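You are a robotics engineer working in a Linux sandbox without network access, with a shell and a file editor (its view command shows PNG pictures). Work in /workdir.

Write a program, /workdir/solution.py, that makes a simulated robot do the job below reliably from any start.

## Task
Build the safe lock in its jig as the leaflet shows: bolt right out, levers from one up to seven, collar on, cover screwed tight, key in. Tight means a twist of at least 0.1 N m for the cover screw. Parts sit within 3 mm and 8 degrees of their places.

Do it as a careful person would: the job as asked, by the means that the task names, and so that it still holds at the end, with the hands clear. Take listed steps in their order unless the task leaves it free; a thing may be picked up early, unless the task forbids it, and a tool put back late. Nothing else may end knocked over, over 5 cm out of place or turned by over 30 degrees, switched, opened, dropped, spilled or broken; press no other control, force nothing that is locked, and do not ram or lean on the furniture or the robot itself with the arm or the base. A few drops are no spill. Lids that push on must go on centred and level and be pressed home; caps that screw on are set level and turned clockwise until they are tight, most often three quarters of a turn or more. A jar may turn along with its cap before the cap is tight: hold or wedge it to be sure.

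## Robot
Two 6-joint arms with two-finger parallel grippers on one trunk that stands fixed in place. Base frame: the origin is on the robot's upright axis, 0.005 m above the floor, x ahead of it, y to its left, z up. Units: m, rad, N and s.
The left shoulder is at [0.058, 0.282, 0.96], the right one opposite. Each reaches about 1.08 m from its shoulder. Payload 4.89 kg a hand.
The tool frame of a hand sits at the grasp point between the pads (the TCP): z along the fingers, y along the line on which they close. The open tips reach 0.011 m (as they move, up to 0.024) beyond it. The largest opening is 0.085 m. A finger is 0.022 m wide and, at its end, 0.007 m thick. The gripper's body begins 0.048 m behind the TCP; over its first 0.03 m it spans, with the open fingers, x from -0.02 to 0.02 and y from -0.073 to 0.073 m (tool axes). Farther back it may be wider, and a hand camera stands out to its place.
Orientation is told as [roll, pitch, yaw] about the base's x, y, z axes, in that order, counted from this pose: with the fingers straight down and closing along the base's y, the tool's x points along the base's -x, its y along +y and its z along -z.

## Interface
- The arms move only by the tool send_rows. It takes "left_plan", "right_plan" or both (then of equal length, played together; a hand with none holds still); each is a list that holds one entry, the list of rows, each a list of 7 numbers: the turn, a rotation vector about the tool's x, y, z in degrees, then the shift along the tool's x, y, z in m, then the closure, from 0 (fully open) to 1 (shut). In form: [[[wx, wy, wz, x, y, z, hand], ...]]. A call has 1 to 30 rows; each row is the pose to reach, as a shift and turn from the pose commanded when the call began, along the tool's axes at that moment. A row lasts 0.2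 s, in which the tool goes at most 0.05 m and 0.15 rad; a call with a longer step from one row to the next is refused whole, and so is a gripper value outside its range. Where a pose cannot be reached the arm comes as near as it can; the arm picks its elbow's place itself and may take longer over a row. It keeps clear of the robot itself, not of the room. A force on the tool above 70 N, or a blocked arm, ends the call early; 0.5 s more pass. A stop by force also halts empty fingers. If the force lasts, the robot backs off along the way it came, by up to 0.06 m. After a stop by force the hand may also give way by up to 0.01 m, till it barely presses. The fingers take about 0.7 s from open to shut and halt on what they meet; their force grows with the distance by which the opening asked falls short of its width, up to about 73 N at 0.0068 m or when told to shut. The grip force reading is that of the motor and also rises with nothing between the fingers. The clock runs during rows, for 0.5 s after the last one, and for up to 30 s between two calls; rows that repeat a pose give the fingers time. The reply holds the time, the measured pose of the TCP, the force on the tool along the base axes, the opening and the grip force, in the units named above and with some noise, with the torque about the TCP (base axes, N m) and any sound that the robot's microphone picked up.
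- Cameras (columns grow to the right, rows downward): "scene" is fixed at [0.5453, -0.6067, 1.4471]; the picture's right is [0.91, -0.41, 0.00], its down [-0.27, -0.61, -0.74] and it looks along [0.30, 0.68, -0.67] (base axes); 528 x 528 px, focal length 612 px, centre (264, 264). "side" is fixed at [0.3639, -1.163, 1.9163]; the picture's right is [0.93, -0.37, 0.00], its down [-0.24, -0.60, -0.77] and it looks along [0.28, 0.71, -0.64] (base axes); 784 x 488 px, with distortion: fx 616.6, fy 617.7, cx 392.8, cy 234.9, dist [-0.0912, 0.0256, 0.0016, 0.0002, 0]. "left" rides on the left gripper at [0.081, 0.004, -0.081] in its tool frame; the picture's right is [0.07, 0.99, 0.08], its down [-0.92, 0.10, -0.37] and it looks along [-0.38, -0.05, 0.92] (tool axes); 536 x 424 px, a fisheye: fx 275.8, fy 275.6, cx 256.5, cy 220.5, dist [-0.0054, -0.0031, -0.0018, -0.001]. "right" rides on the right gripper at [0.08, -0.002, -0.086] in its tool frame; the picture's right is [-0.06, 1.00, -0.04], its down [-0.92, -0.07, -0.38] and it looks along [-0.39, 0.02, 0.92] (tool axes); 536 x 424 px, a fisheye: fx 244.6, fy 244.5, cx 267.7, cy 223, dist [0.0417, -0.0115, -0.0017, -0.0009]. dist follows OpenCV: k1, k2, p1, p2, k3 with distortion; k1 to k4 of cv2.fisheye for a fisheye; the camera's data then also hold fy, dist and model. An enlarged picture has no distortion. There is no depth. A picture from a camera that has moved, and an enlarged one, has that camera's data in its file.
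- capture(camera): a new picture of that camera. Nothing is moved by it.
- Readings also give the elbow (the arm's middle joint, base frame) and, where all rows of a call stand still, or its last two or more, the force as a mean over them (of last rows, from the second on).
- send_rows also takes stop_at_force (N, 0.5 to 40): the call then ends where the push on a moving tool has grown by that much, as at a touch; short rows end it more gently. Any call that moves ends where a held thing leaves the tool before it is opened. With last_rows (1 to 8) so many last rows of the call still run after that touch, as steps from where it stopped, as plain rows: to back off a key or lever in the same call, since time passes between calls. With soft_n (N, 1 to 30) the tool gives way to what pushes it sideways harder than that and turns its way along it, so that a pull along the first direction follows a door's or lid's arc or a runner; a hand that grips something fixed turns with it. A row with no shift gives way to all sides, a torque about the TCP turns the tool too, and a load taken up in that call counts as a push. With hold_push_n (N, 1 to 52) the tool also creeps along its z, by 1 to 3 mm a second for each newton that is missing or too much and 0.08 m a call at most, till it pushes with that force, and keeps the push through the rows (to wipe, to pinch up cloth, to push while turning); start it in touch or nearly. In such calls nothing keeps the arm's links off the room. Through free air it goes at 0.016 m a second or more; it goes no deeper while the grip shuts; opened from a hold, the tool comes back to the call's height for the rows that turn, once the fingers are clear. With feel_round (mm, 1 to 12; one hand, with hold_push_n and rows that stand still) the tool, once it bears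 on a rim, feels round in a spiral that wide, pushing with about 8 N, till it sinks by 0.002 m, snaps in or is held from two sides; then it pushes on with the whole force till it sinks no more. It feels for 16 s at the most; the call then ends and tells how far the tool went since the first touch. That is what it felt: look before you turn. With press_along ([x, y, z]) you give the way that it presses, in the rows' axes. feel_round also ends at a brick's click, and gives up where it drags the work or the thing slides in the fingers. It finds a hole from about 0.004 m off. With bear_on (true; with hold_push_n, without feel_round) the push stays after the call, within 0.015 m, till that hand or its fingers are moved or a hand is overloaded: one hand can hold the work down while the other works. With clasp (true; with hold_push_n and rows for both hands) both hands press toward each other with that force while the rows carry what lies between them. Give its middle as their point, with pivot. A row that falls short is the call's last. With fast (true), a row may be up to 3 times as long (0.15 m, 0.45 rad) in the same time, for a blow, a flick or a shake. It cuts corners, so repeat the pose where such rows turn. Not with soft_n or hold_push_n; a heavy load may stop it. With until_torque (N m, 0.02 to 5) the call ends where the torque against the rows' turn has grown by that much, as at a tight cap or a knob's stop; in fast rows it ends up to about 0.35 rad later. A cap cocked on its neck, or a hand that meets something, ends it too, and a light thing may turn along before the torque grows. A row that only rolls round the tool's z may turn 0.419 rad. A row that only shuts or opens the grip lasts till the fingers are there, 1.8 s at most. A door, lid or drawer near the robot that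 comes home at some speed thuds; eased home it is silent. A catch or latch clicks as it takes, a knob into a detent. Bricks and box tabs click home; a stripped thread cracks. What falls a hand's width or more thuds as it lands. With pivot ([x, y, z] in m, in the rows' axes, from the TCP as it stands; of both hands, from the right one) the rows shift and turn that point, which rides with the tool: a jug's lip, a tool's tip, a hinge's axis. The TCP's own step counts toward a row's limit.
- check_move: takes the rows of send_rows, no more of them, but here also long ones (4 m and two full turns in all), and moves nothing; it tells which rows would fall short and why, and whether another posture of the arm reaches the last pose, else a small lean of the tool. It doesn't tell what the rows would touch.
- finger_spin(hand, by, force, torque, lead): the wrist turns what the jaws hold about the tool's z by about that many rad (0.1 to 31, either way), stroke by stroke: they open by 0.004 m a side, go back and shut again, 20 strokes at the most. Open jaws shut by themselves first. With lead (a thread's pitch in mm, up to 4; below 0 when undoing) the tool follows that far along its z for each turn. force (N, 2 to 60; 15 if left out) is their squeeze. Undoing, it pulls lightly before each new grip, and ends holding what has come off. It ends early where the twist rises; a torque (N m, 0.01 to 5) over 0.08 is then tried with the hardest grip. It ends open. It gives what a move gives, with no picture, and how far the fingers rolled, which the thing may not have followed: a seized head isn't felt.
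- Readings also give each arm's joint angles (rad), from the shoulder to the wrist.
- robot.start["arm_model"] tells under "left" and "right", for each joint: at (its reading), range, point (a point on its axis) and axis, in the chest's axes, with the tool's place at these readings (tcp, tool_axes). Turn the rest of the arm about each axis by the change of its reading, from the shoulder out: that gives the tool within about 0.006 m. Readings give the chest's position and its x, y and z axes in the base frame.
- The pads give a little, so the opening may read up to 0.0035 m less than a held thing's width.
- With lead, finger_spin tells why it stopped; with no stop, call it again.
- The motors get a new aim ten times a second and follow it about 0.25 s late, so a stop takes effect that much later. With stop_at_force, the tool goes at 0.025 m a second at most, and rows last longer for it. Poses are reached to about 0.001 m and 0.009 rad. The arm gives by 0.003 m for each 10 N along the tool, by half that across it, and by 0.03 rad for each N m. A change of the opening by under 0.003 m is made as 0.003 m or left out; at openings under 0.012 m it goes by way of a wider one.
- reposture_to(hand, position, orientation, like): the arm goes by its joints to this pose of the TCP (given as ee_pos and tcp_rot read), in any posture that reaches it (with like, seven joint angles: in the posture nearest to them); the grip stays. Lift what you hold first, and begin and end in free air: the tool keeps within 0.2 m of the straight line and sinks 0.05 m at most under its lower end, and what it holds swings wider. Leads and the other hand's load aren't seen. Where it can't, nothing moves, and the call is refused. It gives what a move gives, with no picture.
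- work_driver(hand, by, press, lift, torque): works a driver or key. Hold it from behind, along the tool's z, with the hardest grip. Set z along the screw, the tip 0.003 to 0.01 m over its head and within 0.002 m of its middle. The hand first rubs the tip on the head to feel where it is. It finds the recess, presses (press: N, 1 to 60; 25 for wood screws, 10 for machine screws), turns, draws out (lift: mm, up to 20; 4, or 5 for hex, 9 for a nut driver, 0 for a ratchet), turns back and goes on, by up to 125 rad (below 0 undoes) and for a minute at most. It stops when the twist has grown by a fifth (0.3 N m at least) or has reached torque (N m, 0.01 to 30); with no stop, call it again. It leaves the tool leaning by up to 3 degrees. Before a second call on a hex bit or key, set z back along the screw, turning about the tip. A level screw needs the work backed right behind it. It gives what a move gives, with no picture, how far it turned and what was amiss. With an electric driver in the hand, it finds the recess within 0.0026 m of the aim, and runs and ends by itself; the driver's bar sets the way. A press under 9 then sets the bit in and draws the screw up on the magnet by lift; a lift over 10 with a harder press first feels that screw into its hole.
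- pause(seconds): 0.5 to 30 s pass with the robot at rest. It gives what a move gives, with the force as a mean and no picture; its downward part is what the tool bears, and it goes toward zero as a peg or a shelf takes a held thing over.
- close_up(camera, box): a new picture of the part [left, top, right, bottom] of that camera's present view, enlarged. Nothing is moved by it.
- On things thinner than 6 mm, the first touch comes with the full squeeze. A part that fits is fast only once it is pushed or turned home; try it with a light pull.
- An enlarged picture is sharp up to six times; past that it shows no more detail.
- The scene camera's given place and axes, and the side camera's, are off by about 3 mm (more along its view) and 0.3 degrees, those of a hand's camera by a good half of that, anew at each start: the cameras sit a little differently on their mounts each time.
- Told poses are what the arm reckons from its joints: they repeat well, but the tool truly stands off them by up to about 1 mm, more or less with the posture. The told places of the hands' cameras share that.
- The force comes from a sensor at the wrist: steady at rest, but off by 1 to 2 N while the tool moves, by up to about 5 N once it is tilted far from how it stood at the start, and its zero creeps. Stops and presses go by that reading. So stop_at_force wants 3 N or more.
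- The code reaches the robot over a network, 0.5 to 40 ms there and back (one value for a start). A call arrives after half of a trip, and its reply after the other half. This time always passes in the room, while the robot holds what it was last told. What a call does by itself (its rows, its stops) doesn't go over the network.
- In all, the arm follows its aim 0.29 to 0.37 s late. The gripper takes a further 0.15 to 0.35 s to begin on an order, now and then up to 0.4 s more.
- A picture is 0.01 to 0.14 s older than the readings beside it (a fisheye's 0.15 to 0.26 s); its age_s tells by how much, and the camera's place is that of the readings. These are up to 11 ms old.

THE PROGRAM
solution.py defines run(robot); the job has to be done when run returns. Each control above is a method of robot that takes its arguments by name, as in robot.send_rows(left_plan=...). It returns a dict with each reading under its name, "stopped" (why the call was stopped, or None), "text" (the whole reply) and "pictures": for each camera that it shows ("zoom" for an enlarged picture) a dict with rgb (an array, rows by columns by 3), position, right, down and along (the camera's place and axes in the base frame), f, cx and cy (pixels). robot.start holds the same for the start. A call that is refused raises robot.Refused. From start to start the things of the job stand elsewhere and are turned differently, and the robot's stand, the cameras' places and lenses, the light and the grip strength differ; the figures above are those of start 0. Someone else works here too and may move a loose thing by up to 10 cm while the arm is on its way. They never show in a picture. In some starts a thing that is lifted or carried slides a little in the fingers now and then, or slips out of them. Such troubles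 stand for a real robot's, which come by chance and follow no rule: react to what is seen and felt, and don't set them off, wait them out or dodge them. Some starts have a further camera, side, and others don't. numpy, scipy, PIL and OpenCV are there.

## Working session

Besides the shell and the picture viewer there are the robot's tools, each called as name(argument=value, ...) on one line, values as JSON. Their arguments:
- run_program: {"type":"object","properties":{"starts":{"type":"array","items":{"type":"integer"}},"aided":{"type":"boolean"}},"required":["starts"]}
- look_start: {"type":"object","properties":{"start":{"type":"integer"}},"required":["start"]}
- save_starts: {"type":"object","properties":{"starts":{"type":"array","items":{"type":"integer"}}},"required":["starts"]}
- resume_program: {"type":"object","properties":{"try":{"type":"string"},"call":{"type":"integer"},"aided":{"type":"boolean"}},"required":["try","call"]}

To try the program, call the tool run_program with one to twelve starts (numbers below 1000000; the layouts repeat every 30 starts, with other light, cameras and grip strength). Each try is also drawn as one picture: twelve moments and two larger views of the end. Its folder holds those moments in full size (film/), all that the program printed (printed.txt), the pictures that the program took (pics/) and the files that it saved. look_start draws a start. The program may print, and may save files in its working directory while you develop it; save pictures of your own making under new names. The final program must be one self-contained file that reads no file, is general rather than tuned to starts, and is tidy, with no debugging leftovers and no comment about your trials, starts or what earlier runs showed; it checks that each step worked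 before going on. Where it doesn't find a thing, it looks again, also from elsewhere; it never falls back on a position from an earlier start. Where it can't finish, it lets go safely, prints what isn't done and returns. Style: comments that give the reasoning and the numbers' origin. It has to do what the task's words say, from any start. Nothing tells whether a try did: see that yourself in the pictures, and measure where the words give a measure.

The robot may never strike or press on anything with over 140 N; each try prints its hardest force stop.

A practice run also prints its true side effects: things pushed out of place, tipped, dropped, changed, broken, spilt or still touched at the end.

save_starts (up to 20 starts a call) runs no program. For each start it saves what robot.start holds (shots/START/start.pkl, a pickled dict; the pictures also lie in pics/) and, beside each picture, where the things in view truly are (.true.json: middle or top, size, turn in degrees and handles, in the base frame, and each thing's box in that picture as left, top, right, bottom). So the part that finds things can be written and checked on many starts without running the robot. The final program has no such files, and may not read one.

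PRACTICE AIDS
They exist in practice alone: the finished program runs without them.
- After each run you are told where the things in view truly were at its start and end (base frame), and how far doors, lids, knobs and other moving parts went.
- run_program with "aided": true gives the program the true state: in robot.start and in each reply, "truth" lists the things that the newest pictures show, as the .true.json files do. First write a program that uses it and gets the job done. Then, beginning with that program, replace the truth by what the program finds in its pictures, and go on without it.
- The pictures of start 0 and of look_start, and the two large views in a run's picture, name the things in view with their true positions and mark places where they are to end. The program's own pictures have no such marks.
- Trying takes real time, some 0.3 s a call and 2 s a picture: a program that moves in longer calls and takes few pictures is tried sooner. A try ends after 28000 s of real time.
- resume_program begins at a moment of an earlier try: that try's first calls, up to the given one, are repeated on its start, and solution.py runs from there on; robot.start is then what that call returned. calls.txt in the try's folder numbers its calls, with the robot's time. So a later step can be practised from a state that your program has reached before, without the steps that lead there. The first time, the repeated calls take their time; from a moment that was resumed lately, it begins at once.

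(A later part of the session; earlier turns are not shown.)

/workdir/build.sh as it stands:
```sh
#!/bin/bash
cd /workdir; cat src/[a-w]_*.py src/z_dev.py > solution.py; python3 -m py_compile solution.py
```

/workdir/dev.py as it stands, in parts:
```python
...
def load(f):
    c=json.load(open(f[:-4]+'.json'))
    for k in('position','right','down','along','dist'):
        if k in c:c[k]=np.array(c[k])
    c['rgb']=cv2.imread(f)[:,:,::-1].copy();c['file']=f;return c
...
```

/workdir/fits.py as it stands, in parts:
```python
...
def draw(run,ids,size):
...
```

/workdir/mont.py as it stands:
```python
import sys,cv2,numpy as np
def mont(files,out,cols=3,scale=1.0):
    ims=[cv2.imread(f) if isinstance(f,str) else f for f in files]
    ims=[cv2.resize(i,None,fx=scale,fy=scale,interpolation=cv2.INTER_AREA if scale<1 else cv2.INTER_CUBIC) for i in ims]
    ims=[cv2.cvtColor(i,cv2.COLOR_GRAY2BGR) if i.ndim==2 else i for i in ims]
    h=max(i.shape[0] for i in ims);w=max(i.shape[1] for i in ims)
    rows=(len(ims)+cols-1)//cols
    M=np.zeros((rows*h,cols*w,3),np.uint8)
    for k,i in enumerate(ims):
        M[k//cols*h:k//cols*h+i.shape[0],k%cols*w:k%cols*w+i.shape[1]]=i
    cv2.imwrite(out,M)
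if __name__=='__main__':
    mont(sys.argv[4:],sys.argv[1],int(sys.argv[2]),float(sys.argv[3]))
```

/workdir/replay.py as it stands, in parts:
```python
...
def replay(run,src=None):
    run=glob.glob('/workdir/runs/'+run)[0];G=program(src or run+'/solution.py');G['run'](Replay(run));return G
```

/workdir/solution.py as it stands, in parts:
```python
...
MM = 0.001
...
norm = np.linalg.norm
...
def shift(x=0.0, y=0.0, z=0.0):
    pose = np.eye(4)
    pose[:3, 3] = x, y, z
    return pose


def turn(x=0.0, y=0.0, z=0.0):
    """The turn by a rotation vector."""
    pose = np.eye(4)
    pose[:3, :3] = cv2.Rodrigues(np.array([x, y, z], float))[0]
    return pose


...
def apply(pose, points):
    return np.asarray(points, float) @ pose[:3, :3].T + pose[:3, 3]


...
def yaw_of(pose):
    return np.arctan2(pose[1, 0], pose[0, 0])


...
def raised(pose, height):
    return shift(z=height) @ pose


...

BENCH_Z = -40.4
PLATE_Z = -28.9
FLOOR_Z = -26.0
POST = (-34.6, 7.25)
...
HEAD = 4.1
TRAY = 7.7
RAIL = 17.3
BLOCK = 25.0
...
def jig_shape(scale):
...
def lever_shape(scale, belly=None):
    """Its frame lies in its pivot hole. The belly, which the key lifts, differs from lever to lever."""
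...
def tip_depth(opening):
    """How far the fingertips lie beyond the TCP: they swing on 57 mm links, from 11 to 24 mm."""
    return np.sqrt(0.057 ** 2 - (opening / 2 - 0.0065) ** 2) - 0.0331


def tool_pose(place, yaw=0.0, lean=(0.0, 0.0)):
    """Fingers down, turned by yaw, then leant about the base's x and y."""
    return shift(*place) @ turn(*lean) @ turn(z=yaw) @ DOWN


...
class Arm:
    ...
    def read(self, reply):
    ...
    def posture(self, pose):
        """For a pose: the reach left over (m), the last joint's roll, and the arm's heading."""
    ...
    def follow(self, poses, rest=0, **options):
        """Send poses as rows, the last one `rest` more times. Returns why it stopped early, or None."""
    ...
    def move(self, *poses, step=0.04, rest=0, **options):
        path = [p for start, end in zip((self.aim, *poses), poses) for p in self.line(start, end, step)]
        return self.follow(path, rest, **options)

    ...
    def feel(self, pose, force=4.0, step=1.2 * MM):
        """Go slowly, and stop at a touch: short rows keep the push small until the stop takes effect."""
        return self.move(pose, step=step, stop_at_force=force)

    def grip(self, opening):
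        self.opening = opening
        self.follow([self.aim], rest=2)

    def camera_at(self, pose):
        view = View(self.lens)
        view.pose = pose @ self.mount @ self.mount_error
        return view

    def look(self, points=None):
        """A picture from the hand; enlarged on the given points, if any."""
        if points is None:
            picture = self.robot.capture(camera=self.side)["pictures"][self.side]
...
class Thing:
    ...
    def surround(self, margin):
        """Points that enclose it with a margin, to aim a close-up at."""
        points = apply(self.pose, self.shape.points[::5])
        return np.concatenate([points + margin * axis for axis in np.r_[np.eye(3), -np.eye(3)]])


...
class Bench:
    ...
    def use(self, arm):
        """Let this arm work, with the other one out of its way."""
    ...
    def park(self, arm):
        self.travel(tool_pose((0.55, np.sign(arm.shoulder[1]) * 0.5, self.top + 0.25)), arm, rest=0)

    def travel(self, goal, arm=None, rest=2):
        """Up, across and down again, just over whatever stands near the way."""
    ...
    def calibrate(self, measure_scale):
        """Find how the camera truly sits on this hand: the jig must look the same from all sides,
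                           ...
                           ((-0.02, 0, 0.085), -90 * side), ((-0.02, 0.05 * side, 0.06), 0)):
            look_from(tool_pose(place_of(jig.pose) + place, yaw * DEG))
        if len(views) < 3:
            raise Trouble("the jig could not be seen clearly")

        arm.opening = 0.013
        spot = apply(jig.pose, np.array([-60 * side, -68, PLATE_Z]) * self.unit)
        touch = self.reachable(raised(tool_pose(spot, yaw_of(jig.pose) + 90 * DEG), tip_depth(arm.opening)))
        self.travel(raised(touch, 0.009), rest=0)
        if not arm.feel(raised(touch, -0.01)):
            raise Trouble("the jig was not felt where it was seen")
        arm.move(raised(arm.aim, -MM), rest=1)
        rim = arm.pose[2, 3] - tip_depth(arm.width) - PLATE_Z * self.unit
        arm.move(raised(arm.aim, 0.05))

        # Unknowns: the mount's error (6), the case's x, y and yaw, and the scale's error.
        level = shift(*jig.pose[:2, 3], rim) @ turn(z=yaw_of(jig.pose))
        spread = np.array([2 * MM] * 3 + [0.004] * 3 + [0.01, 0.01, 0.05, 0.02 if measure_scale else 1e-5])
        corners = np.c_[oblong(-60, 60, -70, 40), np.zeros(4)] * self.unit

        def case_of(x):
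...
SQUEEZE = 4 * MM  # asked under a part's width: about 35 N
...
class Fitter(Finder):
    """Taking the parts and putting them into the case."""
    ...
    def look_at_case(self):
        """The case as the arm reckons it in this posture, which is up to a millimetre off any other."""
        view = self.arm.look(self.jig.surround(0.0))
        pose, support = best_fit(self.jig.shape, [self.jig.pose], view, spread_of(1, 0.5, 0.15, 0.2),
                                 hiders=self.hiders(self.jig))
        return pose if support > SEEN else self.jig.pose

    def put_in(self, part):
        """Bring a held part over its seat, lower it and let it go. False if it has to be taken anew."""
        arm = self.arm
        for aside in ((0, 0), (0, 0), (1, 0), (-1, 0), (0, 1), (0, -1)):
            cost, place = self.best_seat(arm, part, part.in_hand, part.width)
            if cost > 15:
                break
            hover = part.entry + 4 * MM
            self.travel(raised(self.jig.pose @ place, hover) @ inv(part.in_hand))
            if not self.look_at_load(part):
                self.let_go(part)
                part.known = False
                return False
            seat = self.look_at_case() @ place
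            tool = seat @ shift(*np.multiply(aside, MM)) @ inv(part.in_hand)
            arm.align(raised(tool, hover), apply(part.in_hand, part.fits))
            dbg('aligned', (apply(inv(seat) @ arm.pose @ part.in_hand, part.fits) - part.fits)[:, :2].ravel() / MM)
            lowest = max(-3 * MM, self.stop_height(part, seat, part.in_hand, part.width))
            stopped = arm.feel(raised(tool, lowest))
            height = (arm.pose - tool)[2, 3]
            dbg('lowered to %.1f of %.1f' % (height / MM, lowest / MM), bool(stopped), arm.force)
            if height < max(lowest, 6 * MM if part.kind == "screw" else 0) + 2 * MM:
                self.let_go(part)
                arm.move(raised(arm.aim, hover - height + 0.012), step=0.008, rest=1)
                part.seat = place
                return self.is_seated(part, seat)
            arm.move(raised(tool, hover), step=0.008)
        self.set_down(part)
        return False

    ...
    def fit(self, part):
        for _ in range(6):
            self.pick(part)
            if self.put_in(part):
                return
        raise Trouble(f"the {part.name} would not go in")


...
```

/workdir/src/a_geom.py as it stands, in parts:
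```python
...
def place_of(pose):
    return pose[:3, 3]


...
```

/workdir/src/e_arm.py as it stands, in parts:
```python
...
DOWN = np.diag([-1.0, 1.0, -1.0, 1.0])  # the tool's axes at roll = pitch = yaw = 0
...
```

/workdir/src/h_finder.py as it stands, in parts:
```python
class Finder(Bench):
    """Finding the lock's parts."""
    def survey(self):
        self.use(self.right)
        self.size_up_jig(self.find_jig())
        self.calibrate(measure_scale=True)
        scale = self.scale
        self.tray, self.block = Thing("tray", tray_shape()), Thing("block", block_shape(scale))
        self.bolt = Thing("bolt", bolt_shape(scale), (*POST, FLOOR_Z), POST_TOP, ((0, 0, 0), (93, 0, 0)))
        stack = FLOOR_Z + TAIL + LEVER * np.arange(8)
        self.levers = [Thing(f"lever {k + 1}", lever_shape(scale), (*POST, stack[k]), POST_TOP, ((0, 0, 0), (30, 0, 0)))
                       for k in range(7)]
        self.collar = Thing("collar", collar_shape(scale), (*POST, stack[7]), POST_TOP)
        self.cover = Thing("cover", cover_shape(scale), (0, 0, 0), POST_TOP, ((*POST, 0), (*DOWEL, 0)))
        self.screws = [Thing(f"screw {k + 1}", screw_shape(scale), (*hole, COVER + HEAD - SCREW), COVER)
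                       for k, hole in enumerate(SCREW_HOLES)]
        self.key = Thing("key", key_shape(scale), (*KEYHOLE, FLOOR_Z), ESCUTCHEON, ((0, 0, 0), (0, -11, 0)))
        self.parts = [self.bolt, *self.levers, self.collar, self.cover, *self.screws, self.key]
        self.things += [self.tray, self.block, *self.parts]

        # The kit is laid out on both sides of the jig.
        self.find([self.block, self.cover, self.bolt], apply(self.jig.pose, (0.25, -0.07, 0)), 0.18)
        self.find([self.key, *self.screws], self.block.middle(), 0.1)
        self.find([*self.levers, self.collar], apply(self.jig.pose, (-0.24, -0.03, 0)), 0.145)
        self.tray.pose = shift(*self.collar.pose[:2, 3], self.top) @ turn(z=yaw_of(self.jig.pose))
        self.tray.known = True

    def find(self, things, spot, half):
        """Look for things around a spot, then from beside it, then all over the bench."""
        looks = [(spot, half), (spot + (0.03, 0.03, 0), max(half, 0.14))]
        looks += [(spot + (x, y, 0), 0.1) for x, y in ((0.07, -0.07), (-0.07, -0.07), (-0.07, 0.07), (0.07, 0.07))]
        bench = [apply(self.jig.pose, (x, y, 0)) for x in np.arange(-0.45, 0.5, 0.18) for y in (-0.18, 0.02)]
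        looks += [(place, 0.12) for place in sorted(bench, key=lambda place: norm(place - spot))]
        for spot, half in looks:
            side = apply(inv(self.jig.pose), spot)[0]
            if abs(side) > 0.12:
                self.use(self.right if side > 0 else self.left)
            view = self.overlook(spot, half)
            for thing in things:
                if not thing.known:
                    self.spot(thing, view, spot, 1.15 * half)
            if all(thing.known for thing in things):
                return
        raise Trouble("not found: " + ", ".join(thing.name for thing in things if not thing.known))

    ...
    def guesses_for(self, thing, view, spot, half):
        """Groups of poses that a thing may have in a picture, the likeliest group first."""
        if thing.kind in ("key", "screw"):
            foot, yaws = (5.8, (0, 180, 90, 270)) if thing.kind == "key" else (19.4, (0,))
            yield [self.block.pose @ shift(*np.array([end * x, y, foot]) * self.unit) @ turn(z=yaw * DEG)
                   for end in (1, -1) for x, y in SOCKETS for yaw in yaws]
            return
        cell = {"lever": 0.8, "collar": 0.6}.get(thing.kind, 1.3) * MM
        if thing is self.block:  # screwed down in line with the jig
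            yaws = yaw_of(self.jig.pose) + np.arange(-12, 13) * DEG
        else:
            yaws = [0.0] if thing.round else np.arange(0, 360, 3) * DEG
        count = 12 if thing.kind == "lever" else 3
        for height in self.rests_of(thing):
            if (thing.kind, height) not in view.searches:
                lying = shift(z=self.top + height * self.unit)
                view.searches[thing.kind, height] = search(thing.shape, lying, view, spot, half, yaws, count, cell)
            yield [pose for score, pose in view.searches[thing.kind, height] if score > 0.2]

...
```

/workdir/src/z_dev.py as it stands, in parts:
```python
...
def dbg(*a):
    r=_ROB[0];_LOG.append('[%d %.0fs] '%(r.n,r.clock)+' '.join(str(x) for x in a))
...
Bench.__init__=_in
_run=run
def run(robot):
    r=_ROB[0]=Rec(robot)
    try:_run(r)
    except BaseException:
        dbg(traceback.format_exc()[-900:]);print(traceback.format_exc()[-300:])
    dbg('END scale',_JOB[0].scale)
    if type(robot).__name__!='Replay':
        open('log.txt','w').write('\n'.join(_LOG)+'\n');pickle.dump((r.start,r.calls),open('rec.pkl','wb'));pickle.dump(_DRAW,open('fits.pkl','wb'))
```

```bash
cd /workdir && grep -A14 'grip lever 3' runs/009_start0/log.txt | head -24 | cut -c1-200; echo; grep -A16 'grip key' runs/009_start1/log.txt | cut -c1-150; echo;  grep -A6 'grip lever 7' runs/009_start5/log.txt | cut -c1-150
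```

```text
[84 170s] grip lever 3 left cost 0.0 {'point': array([ 0.03, -0.  , -0.  ]), 'yaw': 3.1416, 'width': 0.026, 'opening': 0.032}
[86 172s]   fit#38 look_closely sup 0.86 (794.3 199.6 753.5 y-95.5 t0.5) moved 0.8mm 1.3deg
[89 177s] gripped lever 3 width 26.2 of 26.0 35.1 [-5.18  0.8   1.57]
[91 179s]   fit#39 look_at_load sup 0.77 (794.3 200.0 779.2 y-96.0 t0.4) moved 0.3mm 0.5deg
[91 179s] in hand lever 3 [ 0.02 -0.1  -0.23] [0.26 0.08 0.37] w 25.9
[92 179s]    !! send_rows ['stopped in row 1 (left hand): the held thing left the tool; the commanded pose is now the measured one']
[93 179s]   fit#40 look_at_load sup 0.15 (793.7 199.7 783.0 y-94.0 t0.4) moved 0.6mm 2.1deg
[93 179s] in hand lever 3 [0.34 0.48 0.07] [ 0.01  0.07 -2.05] w 22.4
[96 185s] spotted lever 3 0.49999999999999956 0.7s
[96 185s]   fit#41 _sp sup 0.79 (816.4 184.1 751.4 y-93.9 t6.2) moved 0.0mm 0.0deg
[96 185s] grip lever 3 right cost 5.1 {'point': array([ 0.05, -0.  , -0.  ]), 'yaw': 3.1416, 'width': 0.026, 'pitch': -0.4189, 'opening': 0.032, 'cost': 2.0566}
[99 196s]   fit#42 look_closely sup 0.19 (817.9 183.6 751.7 y-96.8 t5.7) moved 1.5mm 3.0deg
[102 204s] not spotted lever 3 4.3s
[104 210s] not spotted lever 3 8.1s
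[106 220s] spotted lever 3 0.49999999999999956 0.8s
[106 220s]   fit#43 _sp sup 0.72 (820.3 181.3 749.7 y-94.1 t4.6) moved 0.0mm 0.0deg
[106 220s] grip lever 3 left cost 1.0 {'point': array([ 0.05, -0.  , -0.  ]), 'yaw': 3.1416, 'width': 0.026, 'opening': 0.032, 'cost': 0.8}
[108 226s]   fit#44 look_closely sup 0.49 (819.7 178.1 750.0 y-93.7 t3.9) moved 3.2mm 1.5deg
[110 230s] not spotted lever 3 4.2s
[112 237s] spotted lever 3 0.49999999999999956 1.4s
[112 237s]   fit#45 _sp sup 0.75 (819.1 185.7 755.7 y-94.0 t7.6) moved 0.0mm 0.0deg
[112 237s] grip lever 3 left cost 2.2 {'point': array([ 0.,  0., -0.]), 'yaw': 3.1416, 'width': 0.0255, 'pitch': 0.1396, 'offset': 0.002, 'opening': 0.035, 'cost': 2.2189}
[114 245s]   fit#46 look_closely sup 0.33 (820.3 184.6 754.7 y-95.4 t6.1) moved 1.8mm 2.7deg
[116 249s] spotted lever 3 0.49999999999999956 1.5s

[274 426s] grip key right cost 0.0 {'point': array([0.  , 0.  , 0.06]), 'yaw': 1.5708, 'width': 0.0037, 'opening': 0.016}
[276 428s]   fit#93 look_closely sup 0.72 (917.1 -232.6 741.1 y-94.0 t1.8) moved 0.7mm 1.7deg
[279 434s] gripped key width 4.0 of 3.7 32.8 [-0.36 -0.07  0.37]
[281 436s]   fit#94 look_at_load sup 0.77 (917.6 -233.0 767.2 y-95.4 t2.8) moved 0.6mm 1.7deg
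[281 436s] in hand key [-0.43 -0.43  0.01] [-0.36 -1.    1.27] w 4.0
[283 438s]   fit#95 look_at_load sup 0.69 (831.5 -52.2 793.6 y-95.6 t0.3) moved 1.0mm 0.5deg
[283 438s] in hand key [0.94 0.23 0.01] [-0.06 -0.48  0.17] w 4.0
[284 438s]   fit#96 look_at_case sup 0.98 (851.3 -54.4 775.2 y-95.2 t0.1) moved 0.7mm 0.1deg
[286 441s] aligned [ 0.45 -0.08  0.43 -0.08]
[288 450s] lowered to 3.7 of -3.0 True [-0.2 -0.8  1.2]
[291 453s]   fit#97 look_at_load sup 0.71 (833.0 -53.5 794.1 y-95.4 t0.6) moved 0.8mm 0.5deg
[291 453s] in hand key [-0.66 -0.4   0.03] [ 0.11 -0.54  0.04] w 4.0
[292 453s]   fit#98 look_at_case sup 0.96 (851.5 -54.6 775.2 y-95.2 t0.1) moved 0.6mm 0.1deg
[294 455s] aligned [-0.24  0.18 -0.21  0.18]
[296 464s] lowered to 3.9 of -3.0 True [-0.1 -0.7  0.9]
[299 467s]   fit#99 look_at_load sup 0.73 (832.3 -52.1 793.4 y-95.1 t0.3) moved 0.4mm 0.2deg
[299 467s] in hand key [0.21 0.33 0.03] [ 0.05 -0.21  0.06] w 4.0

[154 270s] grip lever 7 left cost 8.6 {'point': array([ 0.04, -0.  , -0.01]), 'yaw': 3.1416, 'width': 0.027, 'pitch': 0.5236, 'roll': 0.1745, 'offset'
[157 280s]   fit#58 look_closely sup 0.66 (987.4 185.6 753.7 y-107.1 t1.6) moved 0.9mm 0.5deg
[160 286s] gripped lever 7 width 27.2 of 27.0 21.1 [14.11 -4.93 -0.1 ]
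[162 287s]   fit#59 look_at_load sup 0.69 (981.5 186.8 777.2 y-105.0 t1.2) moved 1.9mm 2.2deg
[162 287s] in hand lever 7 [-0.13  1.9  -0.22] [ 0.22  0.36 -2.17] w 27.2
[162 287s] Traceback (most recent call last):
  File "solution.py", line 1329, in run
```

```bash
cd /workdir && python3 - <<'E'
from fits import *
mont(draw('009_start0',['38','39','40','41','44'],300)+draw('009_start8',['23','27','29','57','59','67','72','77','79','87'],300),'v/a.png',5)
import pickle
s,c=pickle.load(open('runs/009_start0/rec.pkl','rb'))
for i in (85,90,92,95):print([t for t in c[i][2]['truth'] if 'green' in t['name']])
print(c[91][1]['left_plan'][0][:2])
E
```

```text
[{'name': 'green marked lever', 'centre': [0.792, 0.175, 0.755], 'size': [0.071, 0.026, 0.002], 'yaw': -96.0, 'tilt': 0, 'foot_top_z': [0.753, 0.756]}]
[{'name': 'green marked lever', 'centre': [0.795, 0.168, 0.762], 'size': [0.071, 0.026, 0.002], 'yaw': -99.0, 'tilt': 84, 'foot_top_z': [0.746, 0.777]}]
[{'name': 'green marked lever', 'centre': [0.818, 0.159, 0.745], 'size': [0.071, 0.026, 0.002], 'yaw': -94.0, 'tilt': 180, 'foot_top_z': [0.743, 0.746]}]
[{'name': 'green marked lever', 'centre': [0.818, 0.159, 0.745], 'size': [0.071, 0.026, 0.002], 'yaw': -94.0, 'tilt': 180, 'foot_top_z': [0.743, 0.746]}]
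[[-5.658707726374655e-18, -2.329769353089975e-17, -7.897092083220423e-16, -0.00015476697362776237, 3.966596238391684e-05, -0.01864603101822393, 0.7410110212612249], [-0.020800581872383015, 0.05784501143502558, -0.3883806144949579, 0.02572214687538185, -0.009653657174921282, -0.018882107517907754, 0.7410110212612249]]
```

View /workdir/v/a.png

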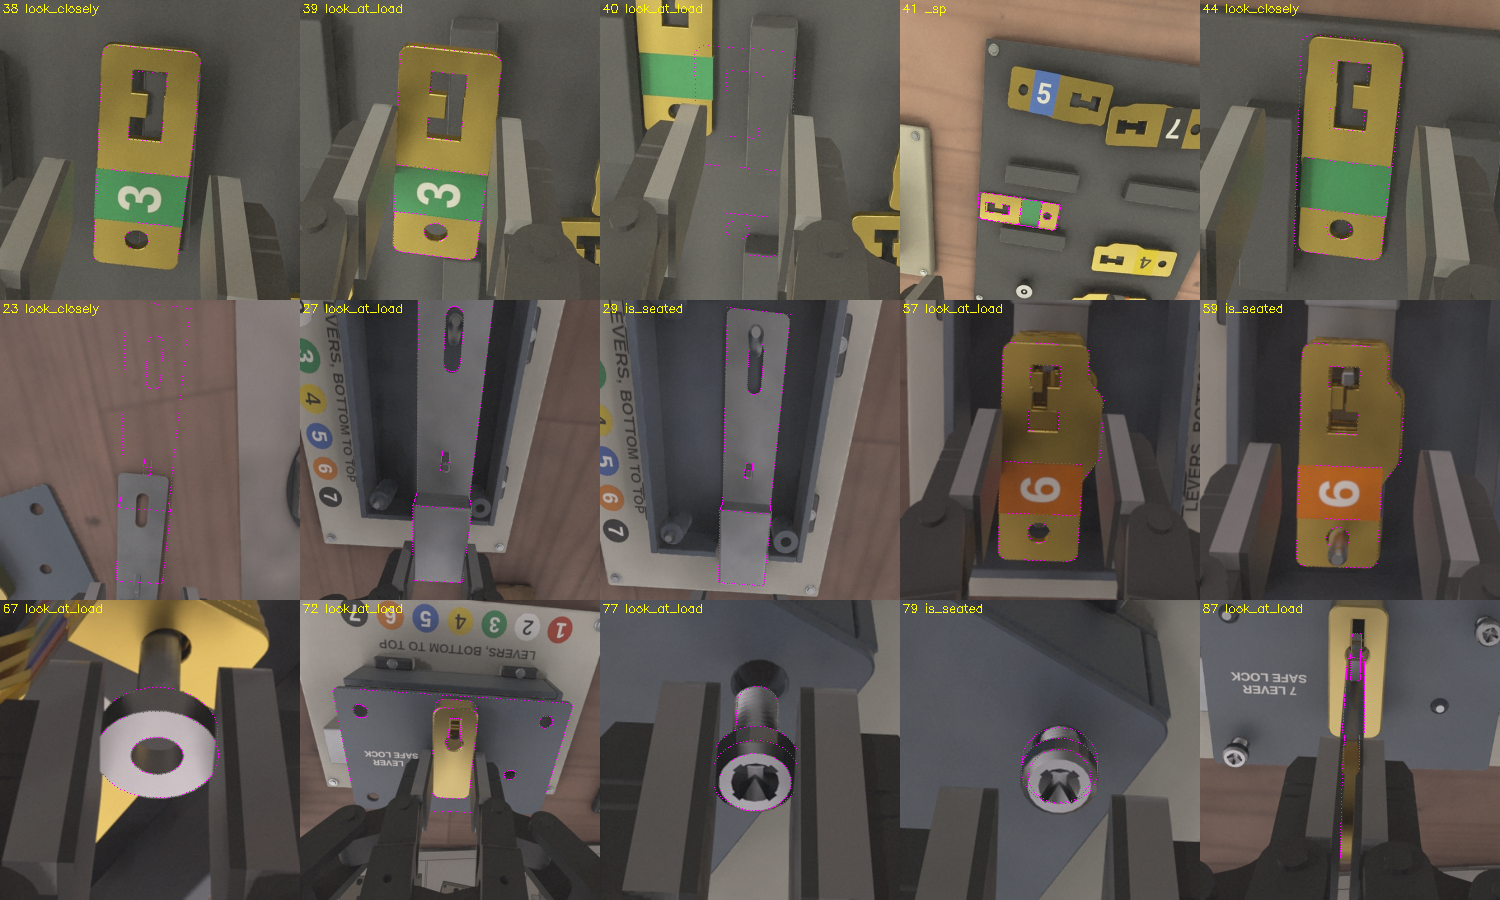

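```bash
cd /workdir && cat > ed.py <<'E'
def sub(f,*pairs):
    import glob
    p=glob.glob(f'/workdir/src/{f}*')[0];s=open(p).read()
    for a,b in zip(pairs[::2],pairs[1::2]):
        assert s.count(a)==1,(f,s.count(a),a)
        s=s.replace(a,b)
    open(p,'w').write(s)
def between(f,a,b,new):
    import glob
    p=glob.glob(f'/workdir/src/{f}*')[0];s=open(p).read();i=s.index(a);j=s.index(b,i+1) if b else len(s)
    open(p,'w').write(s[:i]+new+s[j:])
E
python3 - <<'E'
from ed import *
sub('c_','BENCH_Z = -40.4','BENCH_Z = -40.9','FLOOR_Z = -26.0','FLOOR_Z = -25.1','RAIL = 17.3','RAIL = 17.8','TRAY = 7.7','TRAY = 8.1')
sub('h_','(5.8, (0,','(6.3, (0,','(19.4, (0,))','(19.2, (0,))',
'''        self.calibrate(measure_scale=True)
        scale = self.scale
''','''        self.calibrate(measure_scale=True)
        self.list_parts()
        # The kit is laid out on both sides of the jig.
        self.find([self.block, self.cover, self.bolt], apply(self.jig.pose, (0.25, -0.07, 0)), 0.18)
        self.find([self.key, *self.screws], self.block.middle(), 0.1)
        self.find([*self.levers, self.collar], apply(self.jig.pose, (-0.24, -0.03, 0)), 0.145)
        self.tray.pose = shift(*self.collar.pose[:2, 3], self.top) @ turn(z=yaw_of(self.jig.pose))
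        self.tray.known = True

    def list_parts(self):
        scale = self.scale
''')
p='/workdir/src/h_finder.py';s=open(p).read();i=s.rindex("\n        # The kit is laid");j=s.index("\n    def find(self");open(p,'w').write(s[:i]+s[j:])
sub('e_','''        return self.move(pose, step=step, stop_at_force=force)
''','''        return self.move(pose, step=step, stop_at_force=force)

    def touch_down(self, pose):
        """Feel down toward a pose, and end bearing lightly on what is met. True if something was."""
        free = self.force[2]
        if not self.feel(pose):
            return False
        for _ in range(4):  # the stop has backed the hand off by a millimetre or two
            self.move(raised(self.aim, -0.9 * MM), rest=2)
            dbg('    touch z %.2f F %.1f' % (self.pose[2, 3] / MM, self.force[2] - free))
            if self.force[2] - free > 2.0:
                break
        return True
''')
sub('g_','''        if not arm.feel(raised(touch, -0.01)):''','''        if not arm.touch_down(raised(touch, -0.01)):''','        arm.move(raised(arm.aim, -MM), rest=1)\n','','self.travel(raised(touch, 0.009), rest=0)','self.travel(raised(touch, 0.009))')
sub('i_','stopped = arm.feel(raised(tool, lowest))','stopped = arm.touch_down(raised(tool, lowest))')
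between('i_','\n\ndef run(robot)',None,'')
sub('z_','_run=run\n','''_CK={}
def _state(j):
    return dict(n=_ROB[0].n,scale=j.scale,arm=j.arm.side,arms={a.side:dict(mount_error=a.mount_error,case=a.case,aim=a.aim,pose=a.pose,opening=a.opening,width=a.width,force=a.force,torque=a.torque) for a in(j.left,j.right)},
      legend={a.side:l for a,l in j.legend.items()},things={t.name:dict(pose=t.pose,known=t.known,belly=t.belly,seated=t.seated) for t in j.things})
def _restore(j):
    s=_RESUME[1];j.scale=s['scale'];j.jig.shape=jig_shape(j.scale);j.list_parts();j.arm=getattr(j,s['arm'])
    for k,v in s['arms'].items():vars(getattr(j,k)).update(v)
    j.legend={getattr(j,k):v for k,v in s['legend'].items()}
    for t in j.things:
        vars(t).update(s['things'].get(t.name,{}))
        if t.belly is not None:t.shape=lever_shape(j.scale,t.belly)
_fit=Fitter.fit
def _f(self,part):
    if '_RESUME' in globals() and part.seated:return
    _CK[part.name]=_state(self);dbg('=====',part.name);_fit(self,part);_CK['after '+part.name]=_state(self)
Fitter.fit=_f
if '_RESUME' in globals():Finder.survey=_restore
_run=run
''','    try:_run(r)','    if "_RESUME" in globals():r.start=_RESUME[0]\n    try:_run(r)',"open('fits.pkl','wb'))","open('fits.pkl','wb'));pickle.dump(_CK,open('ck.pkl','wb'))")
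E
cat > resume.py <<'E'
"""python3 resume.py RUN 'checkpoint' [extra.py]: builds solution.py to go on from a checkpoint"""
import sys,pickle,base64,glob,zlib
run=glob.glob('/workdir/runs/'+sys.argv[1])[0];ck=pickle.load(open(run+'/ck.pkl','rb'))[sys.argv[2]];st=pickle.load(open(run+'/rec.pkl','rb'))[0]
for p in st['pictures'].values():p['rgb']=p['rgb']*0
src=''.join(open(f).read() for f in sorted(glob.glob('/workdir/src/[a-w]_*.py'))+sys.argv[3:])
src+='\nimport pickle,base64,zlib\n_RESUME=pickle.loads(zlib.decompress(base64.b64decode(%r)))\n'%base64.b64encode(zlib.compress(pickle.dumps((st,ck))))+open('/workdir/src/z_dev.py').read()
open('/workdir/solution.py','w').write(src);compile(src,'s','exec');print('call',ck['n'])
E
cat > src/k_screws.py <<'E'


PITCH = 1.0 * MM


class Builder(Fitter):

    def tighten(self, screw):
        arm = self.use(self.right)
        width = 10.3 * self.unit
        arm.opening = width + 4 * MM
        spot = apply(self.jig.pose @ screw.seat, (0, 0, screw.entry))
        upright = raised(tool_pose(spot), tip_depth(width))
        middle = -arm.posture(upright)[1]
        self.travel(raised(upright, 0.02) @ turn(z=-middle))
        spot = apply(self.look_at_case() @ screw.seat, (0, 0, screw.entry))
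        upright = raised(tool_pose(spot, middle), tip_depth(width))
        arm.move(raised(upright, 0.004), step=0.004, rest=2)
        arm.touch_down(raised(upright, -0.004))
        dbg('cover at', (arm.pose - upright)[2, 3] / MM)
        upright[2, 3] = arm.pose[2, 3]

        def log(n):
            dbg(n, 'z %.2f w %.1f g %.0f' % ((arm.pose - upright)[2, 3] / MM, arm.width / MM, arm.reply['right_grip_force']), 'F', arm.force, 'T', arm.torque, 'roll %.2f' % arm.posture(arm.pose)[1],
                [(t['foot_top_z'], t['yaw'], t['tilt']) for t in arm.reply.get('truth', []) if 'cover screw' in t['name'] and norm(t['centre'] - spot) < 0.02])
        arm.move(raised(upright, 2 * MM))
        for stroke in range(9):
            arm.follow([raised(upright, 1.7 * MM) @ turn(z=a) for a in np.linspace(-arm.posture(arm.aim)[1], -2.8, 16)], rest=2)
            arm.grip(width - SQUEEZE)
            log('gripped')
            stop = arm.follow([raised(upright, 1.7 * MM) @ turn(z=a) for a in np.linspace(-2.8, 2.8, 21)[1:]], rest=2, until_torque=0.15)
            log('turned %s' % bool(stop))
            if stop:
                for k in range(4):
                    if arm.posture(arm.aim)[1] > -2.7:
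                        arm.follow([arm.aim @ turn(z=0.05), arm.aim @ turn(z=0.1)], rest=3)
                        log('  more')
            arm.grip(width + 4 * MM)
            arm.look(screw.surround(0.01))
            if stop and arm.torque[2] > 0.15:
                break
        arm.move(raised(arm.aim, 0.02))
        arm.look(screw.surround(0.01))


def run(robot):
    job = Builder(robot)
    job.survey()
    for part in job.parts[:-1]:
        job.fit(part)
    for screw in job.screws:
        job.tighten(screw)
    job.park(job.arm)
E
python3 - <<'E'
# checkpoint for run 009 (made before checkpoints existed)
from replay import *
import re
src=open('runs/009_start8/solution.py').read()
z=open('src/z_dev.py').read();add=z[z.index('_CK={}'):z.index('_run=run')]
open('/tmp/s.py','w').write(src.replace('_run=run\n',add+'_run=run\n'))
G=replay('009_start8','/tmp/s.py');pickle.dump(G['_CK'],open('runs/009_start8/ck.pkl','wb'))
E
python3 resume.py 009_start8 key
```

```text
call 233
```

resume_program(try="009_start8", call=233, aided=true)

```text
start 8: the program ran to its end; ended at 654 s after 103 calls; force stops 0; side effects: lever screw is still touched; picture: runs/010_start8/film.png
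truly, at the start (base frame, m): red marked lever middle [0.763, 0.144, 0.754], turned 77.0 degrees; white marked lever middle [0.879, 0.216, 0.754], turned -107.0 degrees; green marked lever middle [0.932, 0.21, 0.754], turned -100.0 degrees; yellow marked lever middle [0.768, 0.215, 0.754], turned -100.0 degrees; blue marked lever middle [0.809, 0.135, 0.754], turned -90.0 degrees; orange marked lever middle [0.878, 0.141, 0.754], turned 80.0 degrees; black marked lever middle [0.817, 0.214, 0.754], turned -104.0 degrees; lever collar middle [0.927, 0.116, 0.755], turned -96.0 degrees; lock bolt middle [0.624, -0.331, 0.747], turned 71.0 degrees; lock cover middle [0.74, -0.294, 0.743], turned 1.0 degrees; safe key middle [0.914, -0.251, 0.785], turned -96.0 degrees; cover screw middle [0.904, -0.294, 0.764], turned -96.0 degrees; cover screw middle [0.9, -0.337, 0.764], turned -96.0 degrees; stubby screwdriver middle [0.893, -0.447, 0.751], turned -36.0 degrees
truly, at the end (base frame, m): red marked lever middle [0.859, -0.063, 0.755], turned -96.0 degrees; white marked lever middle [0.858, -0.062, 0.757], turned -96.0 degrees; green marked lever middle [0.86, -0.063, 0.76], turned -96.0 degrees; yellow marked lever middle [0.859, -0.063, 0.762], turned -96.0 degrees; blue marked lever middle [0.86, -0.063, 0.764], turned -96.0 degrees; orange marked lever middle [0.859, -0.063, 0.767], turned -96.0 degrees; black marked lever middle [0.861, -0.063, 0.769], turned -96.0 degrees; lever collar middle [0.864, -0.038, 0.773], turned 149.0 degrees; lock bolt middle [0.858, -0.089, 0.763], turned -96.0 degrees; lock cover middle [0.853, -0.072, 0.784], turned -96.0 degrees; safe key middle [0.914, -0.251, 0.785], turned -96.0 degrees; cover screw middle [0.828, -0.02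, 0.774], turned 46.0 degrees; cover screw middle [0.877, -0.124, 0.774], turned 130.0 degrees; leaflet middle [1.11, 0.019, 0.878], turned -91.0 degrees; stubby screwdriver middle [0.893, -0.447, 0.751], turned -36.0 degrees
r,name)(**kw)
          ~~~~~~~~~~~~~~~~~^^^^^^
           ~~~~~~~~~~~~^^
Refused: row 1 steps farther than a row can; nothing moved
```

```bash
cd /workdir && cut -c1-150 runs/010_start8/log.txt | sed -e 's/  */ /g' | head -62
```

```text
[2 397s] fit#0 look_at_case sup 0.96 (852.8 -73.1 776.5 y-96.1 t0.1) moved 0.4mm 0.1deg
[5 403s] touch z 803.60 F 2.2
[5 403s] cover at 0.6230211123130491
[8 409s] gripped z 1.50 w 10.4 g 25 F [-0.11 2.04 -0.43] T [ 0. -0.06 0.01] roll 2.80 [([0.772, 0.79], 70.0, 0)]
[9 414s] turned False z 0.70 w 10.4 g 25 F [-1.96 2.66 -0.76] T [-0.01 -0.04 0. ] roll -2.80 [([0.771, 0.789], 112.0, 0)]
[13 422s] gripped z 1.50 w 10.4 g 47 F [0.37 2.43 0.05] T [0.01 0. 0.03] roll 2.80 [([0.771, 0.789], 112.0, 0)]
[14 427s] turned False z 0.50 w 10.4 g 46 F [-0.37 4.23 -0.52] T [ 0.05 -0.14 0.03] roll -2.81 [([0.771, 0.788], 149.0, 0)]
[18 434s] gripped z 1.20 w 10.4 g 26 F [0.31 1.88 0.09] T [0.05 0. 0.01] roll 2.80 [([0.771, 0.788], 149.0, 0)]
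[19 439s] turned False z 0.40 w 10.4 g 25 F [-0.6 3.6 -0.05] T [ 0.05 -0.06 -0.01] roll -2.80 [([0.77, 0.787], -169.0, 0)]
[23 446s] gripped z 1.30 w 10.4 g 45 F [ 1.14 2.01 -0.14] T [ 0.05 -0.12 0. ] roll 2.80 [([0.77, 0.787], -168.0, 0)]
[24 451s] turned False z 0.30 w 10.4 g 45 F [-0.6 3.47 -0.01] T [ 0.05 -0.15 0.03] roll -2.80 [([0.769, 0.786], -125.0, 0)]
[28 459s] gripped z 1.20 w 10.4 g 46 F [ 0.47 2.14 -0.36] T [-0.02 -0.11 -0.01] roll 2.80 [([0.769, 0.786], -125.0, 0)]
[29 464s] turned False z 0.50 w 10.4 g 47 F [-0.13 4.1 -0.05] T [0.12 0. 0.02] roll -2.81 [([0.768, 0.786], -86.0, 0)]
[33 472s] gripped z 1.50 w 10.4 g 44 F [ 0.47 1.63 -0.17] T [ 0.08 -0.07 0.02] roll 2.81 [([0.768, 0.786], -86.0, 0)]
[34 477s] turned False z 0.60 w 10.0 g 42 F [-0.31 4.04 -0.17] T [-0.01 -0.08 0.01] roll -2.80 [([0.767, 0.785], -45.0, 0)]
[38 484s] gripped z 1.70 w 10.4 g 24 F [-0.14 1.97 -0.14] T [ 0.02 -0.08 0.02] roll 2.80 [([0.767, 0.785], -46.0, 0)]
[39 490s] turned False z 0.70 w 10.4 g 24 F [-2.47 2.6 -0.2 ] T [ 0.06 -0.03 0. ] roll -2.80 [([0.766, 0.784], -6.0, 0)]
[43 497s] gripped z 1.50 w 10.0 g 46 F [ 0.68 1.93 -0.08] T [-0.01 -0.11 -0.01] roll 2.80 [([0.766, 0.784], -6.0, 0)]
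[44 502s] !! send_rows ['stopped in row 22 (right hand): the torque grew by the amount asked; the commanded pose is now the measured one']
[44 502s] turned True z 0.90 w 10.0 g 29 F [-1.76 1.95 -0.3 ] T [ 0.01 -0.09 0.04] roll -2.76 [([0.765, 0.783], 46.0, 0)]
[48 514s] gripped z 3.80 w 6.7 g 0 F [-0.8 0.79 2.31] T [-0.03 -0.06 0. ] roll 2.80 [([0.765, 0.783], 46.0, 0)]
[49 519s] turned False z 3.90 w 6.7 g 0 F [-0.64 -0.89 3.69] T [-0.12 -0.03 0.02] roll -2.80 [([0.765, 0.783], 46.0, 0)]
[55 527s] fit#1 look_at_case sup 0.96 (852.4 -72.7 777.1 y-96.1 t0.2) moved 0.6mm 0.2deg
[58 532s] touch z 803.60 F 1.7
[59 534s] touch z 803.50 F 3.8
[59 534s] cover at -0.22421901711888736
[62 540s] gripped z 1.80 w 10.4 g 27 F [-0.85 -0.15 -0.72] T [-0.08 -0.09 0.03] roll 2.80 [([0.772, 0.79], 160.0, 0)]
[63 545s] turned False z 1.00 w 10.4 g 27 F [-0.52 0.25 -0.08] T [-0.04 -0.03 0.04] roll -2.80 [([0.771, 0.789], -162.0, 0)]
[67 553s] gripped z 1.40 w 10.4 g 45 F [-0.46 0.19 -0.46] T [ 0.01 -0.06 0.04] roll 2.80 [([0.771, 0.789], -163.0, 0)]
[68 559s] turned False z 0.50 w 10.4 g 45 F [-0.87 0.8 -0.53] T [-0.09 -0.02 0.01] roll -2.80 [([0.771, 0.788], -125.0, 0)]
[72 567s] gripped z 1.60 w 10.4 g 24 F [-0.69 0.1 -0.32] T [-0.03 -0.09 0. ] roll 2.80 [([0.771, 0.788], -125.0, 0)]
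[73 573s] turned False z 0.70 w 10.4 g 24 F [-0.41 0.27 -0.9 ] T [-0.03 -0.03 0.01] roll -2.80 [([0.77, 0.787], -81.0, 0)]
[77 581s] gripped z 1.90 w 10.4 g 46 F [-0.58 0.3 0.02] T [-0.01 -0.11 0.01] roll 2.80 [([0.77, 0.787], -80.0, 0)]
[78 587s] turned False z 0.70 w 10.4 g 46 F [-0.66 0.21 -0.77] T [ 0.02 -0.05 0.01] roll -2.80 [([0.769, 0.786], -42.0, 0)]
[82 595s] gripped z 1.60 w 10.4 g 46 F [-0.23 0.13 -0.18] T [-0.06 -0.03 0.02] roll 2.80 [([0.769, 0.786], -42.0, 0)]
[83 601s] turned False z 0.50 w 10.4 g 46 F [-0.6 0.27 -0.49] T [-0.02 -0.04 0. ] roll -2.80 [([0.768, 0.786], -3.0, 0)]
[87 610s] gripped z 1.60 w 10.0 g 46 F [-0.22 -0.12 -0.14] T [-0.12 -0.01 0.02] roll 2.80 [([0.768, 0.786], -2.0, 0)]
[88 616s] turned False z 0.80 w 10.4 g 46 F [-0.44 0.21 -0.22] T [-0.03 0.03 -0.02] roll -2.80 [([0.767, 0.785], 40.0, 0)]
[92 624s] gripped z 1.40 w 10.4 g 26 F [-0.49 0.46 0.04] T [ 0.01 -0.13 -0.03] roll 2.80 [([0.767, 0.785], 40.0, 0)]
[93 630s] turned False z 0.70 w 10.4 g 25 F [-0.32 0.35 -0.57] T [-0.09 0. 0.01] roll -2.80 [([0.766, 0.784], 81.0, 0)]
[97 639s] gripped z 1.50 w 10.0 g 44 F [-0.96 0.14 -0.36] T [-0.01 -0.12 0.01] roll 2.80 [([0.766, 0.784], 81.0, 0)]
[98 645s] turned False z 1.00 w 10.4 g 43 F [-0.72 0.56 0.11] T [-0.03 -0.11 0.02] roll -2.80 [([0.765, 0.783], 130.0, 0)]
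[102 654s] !! send_rows ['stopped in row 3 (right hand): the held thing left the tool; the commanded pose is now the measured one']
[102 654s] gripped z 3.80 w 7.8 g 0 F [-0.72 0.02 1.59] T [-0.14 0. -0.01] roll 2.80 [([0.765, 0.783], 130.0, 0)]
[103 654s] REFUSED row 1 steps farther than a row can; nothing moved
[103 654s] l last):
 File "solution.py", line 1408, in run
 try:_run(r)
 ~~~~^^^
 File "solution.py", line 1340, in run
 job.tighten(screw)
 ~~~~~~~~~~~^^^^^^^
 File "solution.py", line 1319, in tighten
 stop = arm.follow([raised(upright, 1.7 * MM) @ turn(z=a) for a in np.linspace(-2.8, 2.8, 21)[1:]], rest=2, until_torque=0.15)
 File "solution.py", line 533, in follow
 self.read(self.robot.send_rows(**{self.side + "_plan": [rows]}, **options))
 ~~~~~~~~~~~~~~~~~~~~^^^^^^^^^^^^^^^^^^^^^^^^^^^^^^^^^^^^^^^^^^^^
 File "solution.py", line 1357, in f
 try:o=getattr(s.r,name)(**kw)
 ~~~~~~~~~~~~~~~~~^^^^^^
```

```bash
cd /workdir && cat > /tmp/x.py <<'E'
def run(robot):
    job = Builder(robot); job.survey(); arm=job.right; screw=job.screws[1]
    arm.read(robot.r.start); arm.aim=arm.pose; width=10.4*MM; arm.opening=width-SQUEEZE
    upright=arm.pose@turn(z=-2.8); upright=tool_pose((*place_of(upright)[:2],.8035),yaw_of(upright@DOWN)); spot=place_of(upright)-(0,0,.025)
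    def log(n):
        dbg(n, 'z %.2f w %.1f g %.0f' % ((arm.pose - upright)[2, 3] / MM, arm.width / MM, arm.reply['right_grip_force']), 'Fz', arm.force[2], 'T', arm.torque[2], 'roll %.2f' % arm.posture(arm.pose)[1],
            [(t['yaw']) for t in arm.reply.get('truth', []) if 'cover screw' in t['name'] and norm(t['centre'] - spot) < 0.02])
    for h,sq in ((.6,4),(.6,4),(.9,4),(1.2,4),(.6,8),(1.0,8),(0.1,8),(-0.8,8)):
        arm.grip(width+4*MM)
        arm.move(raised(upright,3*MM),raised(upright,h*MM),step=.004,rest=2);log('at %.1f'%h)
        arm.grip(width-sq*MM);log(' gripped')
        if arm.width<9*MM:continue
        s=arm.follow([arm.aim@turn(z=a) for a in np.arange(1,11)*.1],rest=2,until_torque=0.2);log(' turned %s'%bool(s))
        for k in range(2):
            arm.follow([arm.aim@turn(z=a) for a in (.05,.1)],rest=0);log('  more')
    arm.grip(width+4*MM);arm.move(raised(arm.aim,.02),rest=2);arm.look(screw.surround(.01))
E
python3 resume.py 009_start8 key /tmp/x.py; sed -n '329,333p' runs/010_start8/calls.txt; head -2 runs/010_start8/calls.txt
```

```text
call 233
329 637.3 s send_rows
330 638.9 s send_rows
331 645.2 s send_rows
332 647.7 s send_rows
333 647.7 s close_up
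1 2.5 s send_rows
2 5.1 s send_rows
```

resume_program(try="010_start8", call=332, aided=true)

```text
start 8: the program ran to its end; ended at 744 s after 51 calls; force stops 0; side effects: none; picture: runs/011_start8/film.png
truly, at the start (base frame, m): red marked lever middle [0.763, 0.144, 0.754], turned 77.0 degrees; white marked lever middle [0.879, 0.216, 0.754], turned -107.0 degrees; green marked lever middle [0.932, 0.21, 0.754], turned -100.0 degrees; yellow marked lever middle [0.768, 0.215, 0.754], turned -100.0 degrees; blue marked lever middle [0.809, 0.135, 0.754], turned -90.0 degrees; orange marked lever middle [0.878, 0.141, 0.754], turned 80.0 degrees; black marked lever middle [0.817, 0.214, 0.754], turned -104.0 degrees; lever collar middle [0.927, 0.116, 0.755], turned -96.0 degrees; lock bolt middle [0.624, -0.331, 0.747], turned 71.0 degrees; lock cover middle [0.74, -0.294, 0.743], turned 1.0 degrees; safe key middle [0.914, -0.251, 0.785], turned -96.0 degrees; cover screw middle [0.904, -0.294, 0.764], turned -96.0 degrees; cover screw middle [0.9, -0.337, 0.764], turned -96.0 degrees; stubby screwdriver middle [0.893, -0.447, 0.751], turned -36.0 degrees
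truly, at the end (base frame, m): lock bolt middle [0.858, -0.089, 0.763], turned -96.0 degrees; lock cover middle [0.853, -0.072, 0.784], turned -96.0 degrees; safe key middle [0.914, -0.251, 0.785], turned -96.0 degrees; cover screw middle [0.828, -0.02, 0.774], turned 46.0 degrees; cover screw middle [0.877, -0.124, 0.774], turned 111.0 degrees; leaflet middle [1.11, 0.019, 0.878], turned -91.0 degrees; stubby screwdriver middle [0.893, -0.447, 0.751], turned -36.0 degrees
```

```bash
cd /workdir && cut -c1-130 runs/011_start8/log.txt | sed -e 's/  */ /g' -e 's/^[^]]*]//' | head -62
```

```text
 at 0.6 z 0.90 w 14.8 g 0 Fz -0.14 T -0.01 roll -0.00 [130.0]
 gripped z 0.90 w 10.0 g 24 Fz -0.08 T 0.01 roll -0.00 [130.0]
 turned False z 0.80 w 10.0 g 26 Fz -0.09 T 0.0 roll -1.00 [130.0]
 more z 0.80 w 10.0 g 27 Fz -0.1 T 0.03 roll -1.10 [130.0]
 more z 0.80 w 10.4 g 24 Fz -0.3 T 0.04 roll -1.20 [130.0]
 at 0.6 z 0.80 w 14.1 g 0 Fz -0.03 T 0.01 roll -0.00 [130.0]
 gripped z 0.80 w 10.0 g 47 Fz -0.14 T 0.02 roll -0.00 [130.0]
 turned False z 0.50 w 10.4 g 47 Fz -0.17 T 0.04 roll -1.00 [122.0]
 more z 0.50 w 10.0 g 46 Fz -0.1 T 0.1 roll -1.09 [122.0]
 more z 0.50 w 10.0 g 49 Fz -0.2 T 0.09 roll -1.20 [122.0]
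 at 0.9 z 0.80 w 14.1 g 0 Fz -0.11 T 0.01 roll -0.00 [122.0]
 gripped z 0.80 w 10.0 g 46 Fz -0.04 T -0.01 roll -0.00 [122.0]
 !! send_rows ['stopped in row 4 (right hand): the torque grew by the amount asked; the commanded pose is now the meas
 turned True z 0.80 w 10.4 g 47 Fz -0.3 T 0.0 roll -0.19 [122.0]
 more z 0.80 w 10.4 g 46 Fz -0.1 T 0.13 roll -0.28 [122.0]
 more z 0.80 w 10.4 g 46 Fz 0.0 T 0.11 roll -0.39 [122.0]
 at 1.2 z 1.20 w 14.8 g 0 Fz -0.3 T 0.01 roll -0.00 [122.0]
 gripped z 1.20 w 10.0 g 26 Fz -0.32 T -0.01 roll -0.00 [122.0]
 turned False z 1.00 w 10.4 g 26 Fz -0.12 T 0.03 roll -1.00 [122.0]
 more z 1.00 w 10.4 g 25 Fz 0.1 T 0.04 roll -1.10 [122.0]
 more z 1.00 w 10.0 g 28 Fz 0.1 T 0.04 roll -1.20 [122.0]
 at 0.6 z 0.50 w 14.4 g 0 Fz -0.23 T 0.0 roll -0.00 [122.0]
 gripped z 0.50 w 10.0 g 66 Fz -0.12 T -0.03 roll -0.00 [122.0]
 !! send_rows ['stopped in row 3 (right hand): the torque grew by the amount asked; the commanded pose is now the meas
 turned True z 0.50 w 10.0 g 66 Fz -0.4 T -0.06 roll -0.13 [118.0]
 more z 0.50 w 10.0 g 66 Fz 0.0 T 0.27 roll -0.23 [117.0]
 more z 0.50 w 10.4 g 66 Fz 0.1 T 0.23 roll -0.32 [114.0]
 at 1.0 z 1.60 w 14.8 g 0 Fz -0.02 T -0.01 roll -0.00 [114.0]
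 gripped z 0.40 w 10.4 g 66 Fz 0.2 T -0.01 roll -0.01 [114.0]
 !! send_rows ['stopped in row 5 (right hand): the torque grew by the amount asked; the commanded pose is now the meas
 turned True z 0.60 w 10.0 g 67 Fz -0.2 T -0.06 roll -0.27 [113.0]
 more z 0.60 w 10.4 g 64 Fz 1.8 T 0.12 roll -0.37 [113.0]
 more z 0.60 w 10.4 g 64 Fz 3.2 T 0.19 roll -0.47 [112.0]
 at 0.1 z 0.10 w 14.4 g 0 Fz 0.77 T 0.04 roll -0.01 [112.0]
 gripped z 0.10 w 10.4 g 30 Fz 2.36 T 0.01 roll -0.01 [112.0]
 turned False z 0.30 w 10.0 g 64 Fz 3.14 T 0.12 roll -0.99 [112.0]
 more z 0.20 w 10.4 g 64 Fz 3.0 T 0.22 roll -1.10 [112.0]
 more z 0.20 w 10.4 g 64 Fz 2.2 T 0.16 roll -1.20 [112.0]
 at -0.8 z 0.10 w 14.8 g 0 Fz 2.28 T 0.0 roll -0.00 [112.0]
 gripped z 0.20 w 10.4 g 65 Fz 3.67 T -0.02 roll -0.00 [112.0]
 !! send_rows ['stopped in row 4 (right hand): the torque grew by the amount asked; the commanded pose is now the meas
 turned True z 0.20 w 10.0 g 65 Fz 0.0 T -0.08 roll -0.26 [112.0]
 more z 0.30 w 10.0 g 66 Fz -0.1 T 0.24 roll -0.35 [112.0]
 more z 0.40 w 10.4 g 64 Fz -0.4 T 0.22 roll -0.46 [112.0]
 END scale 1.0132373606094525
```

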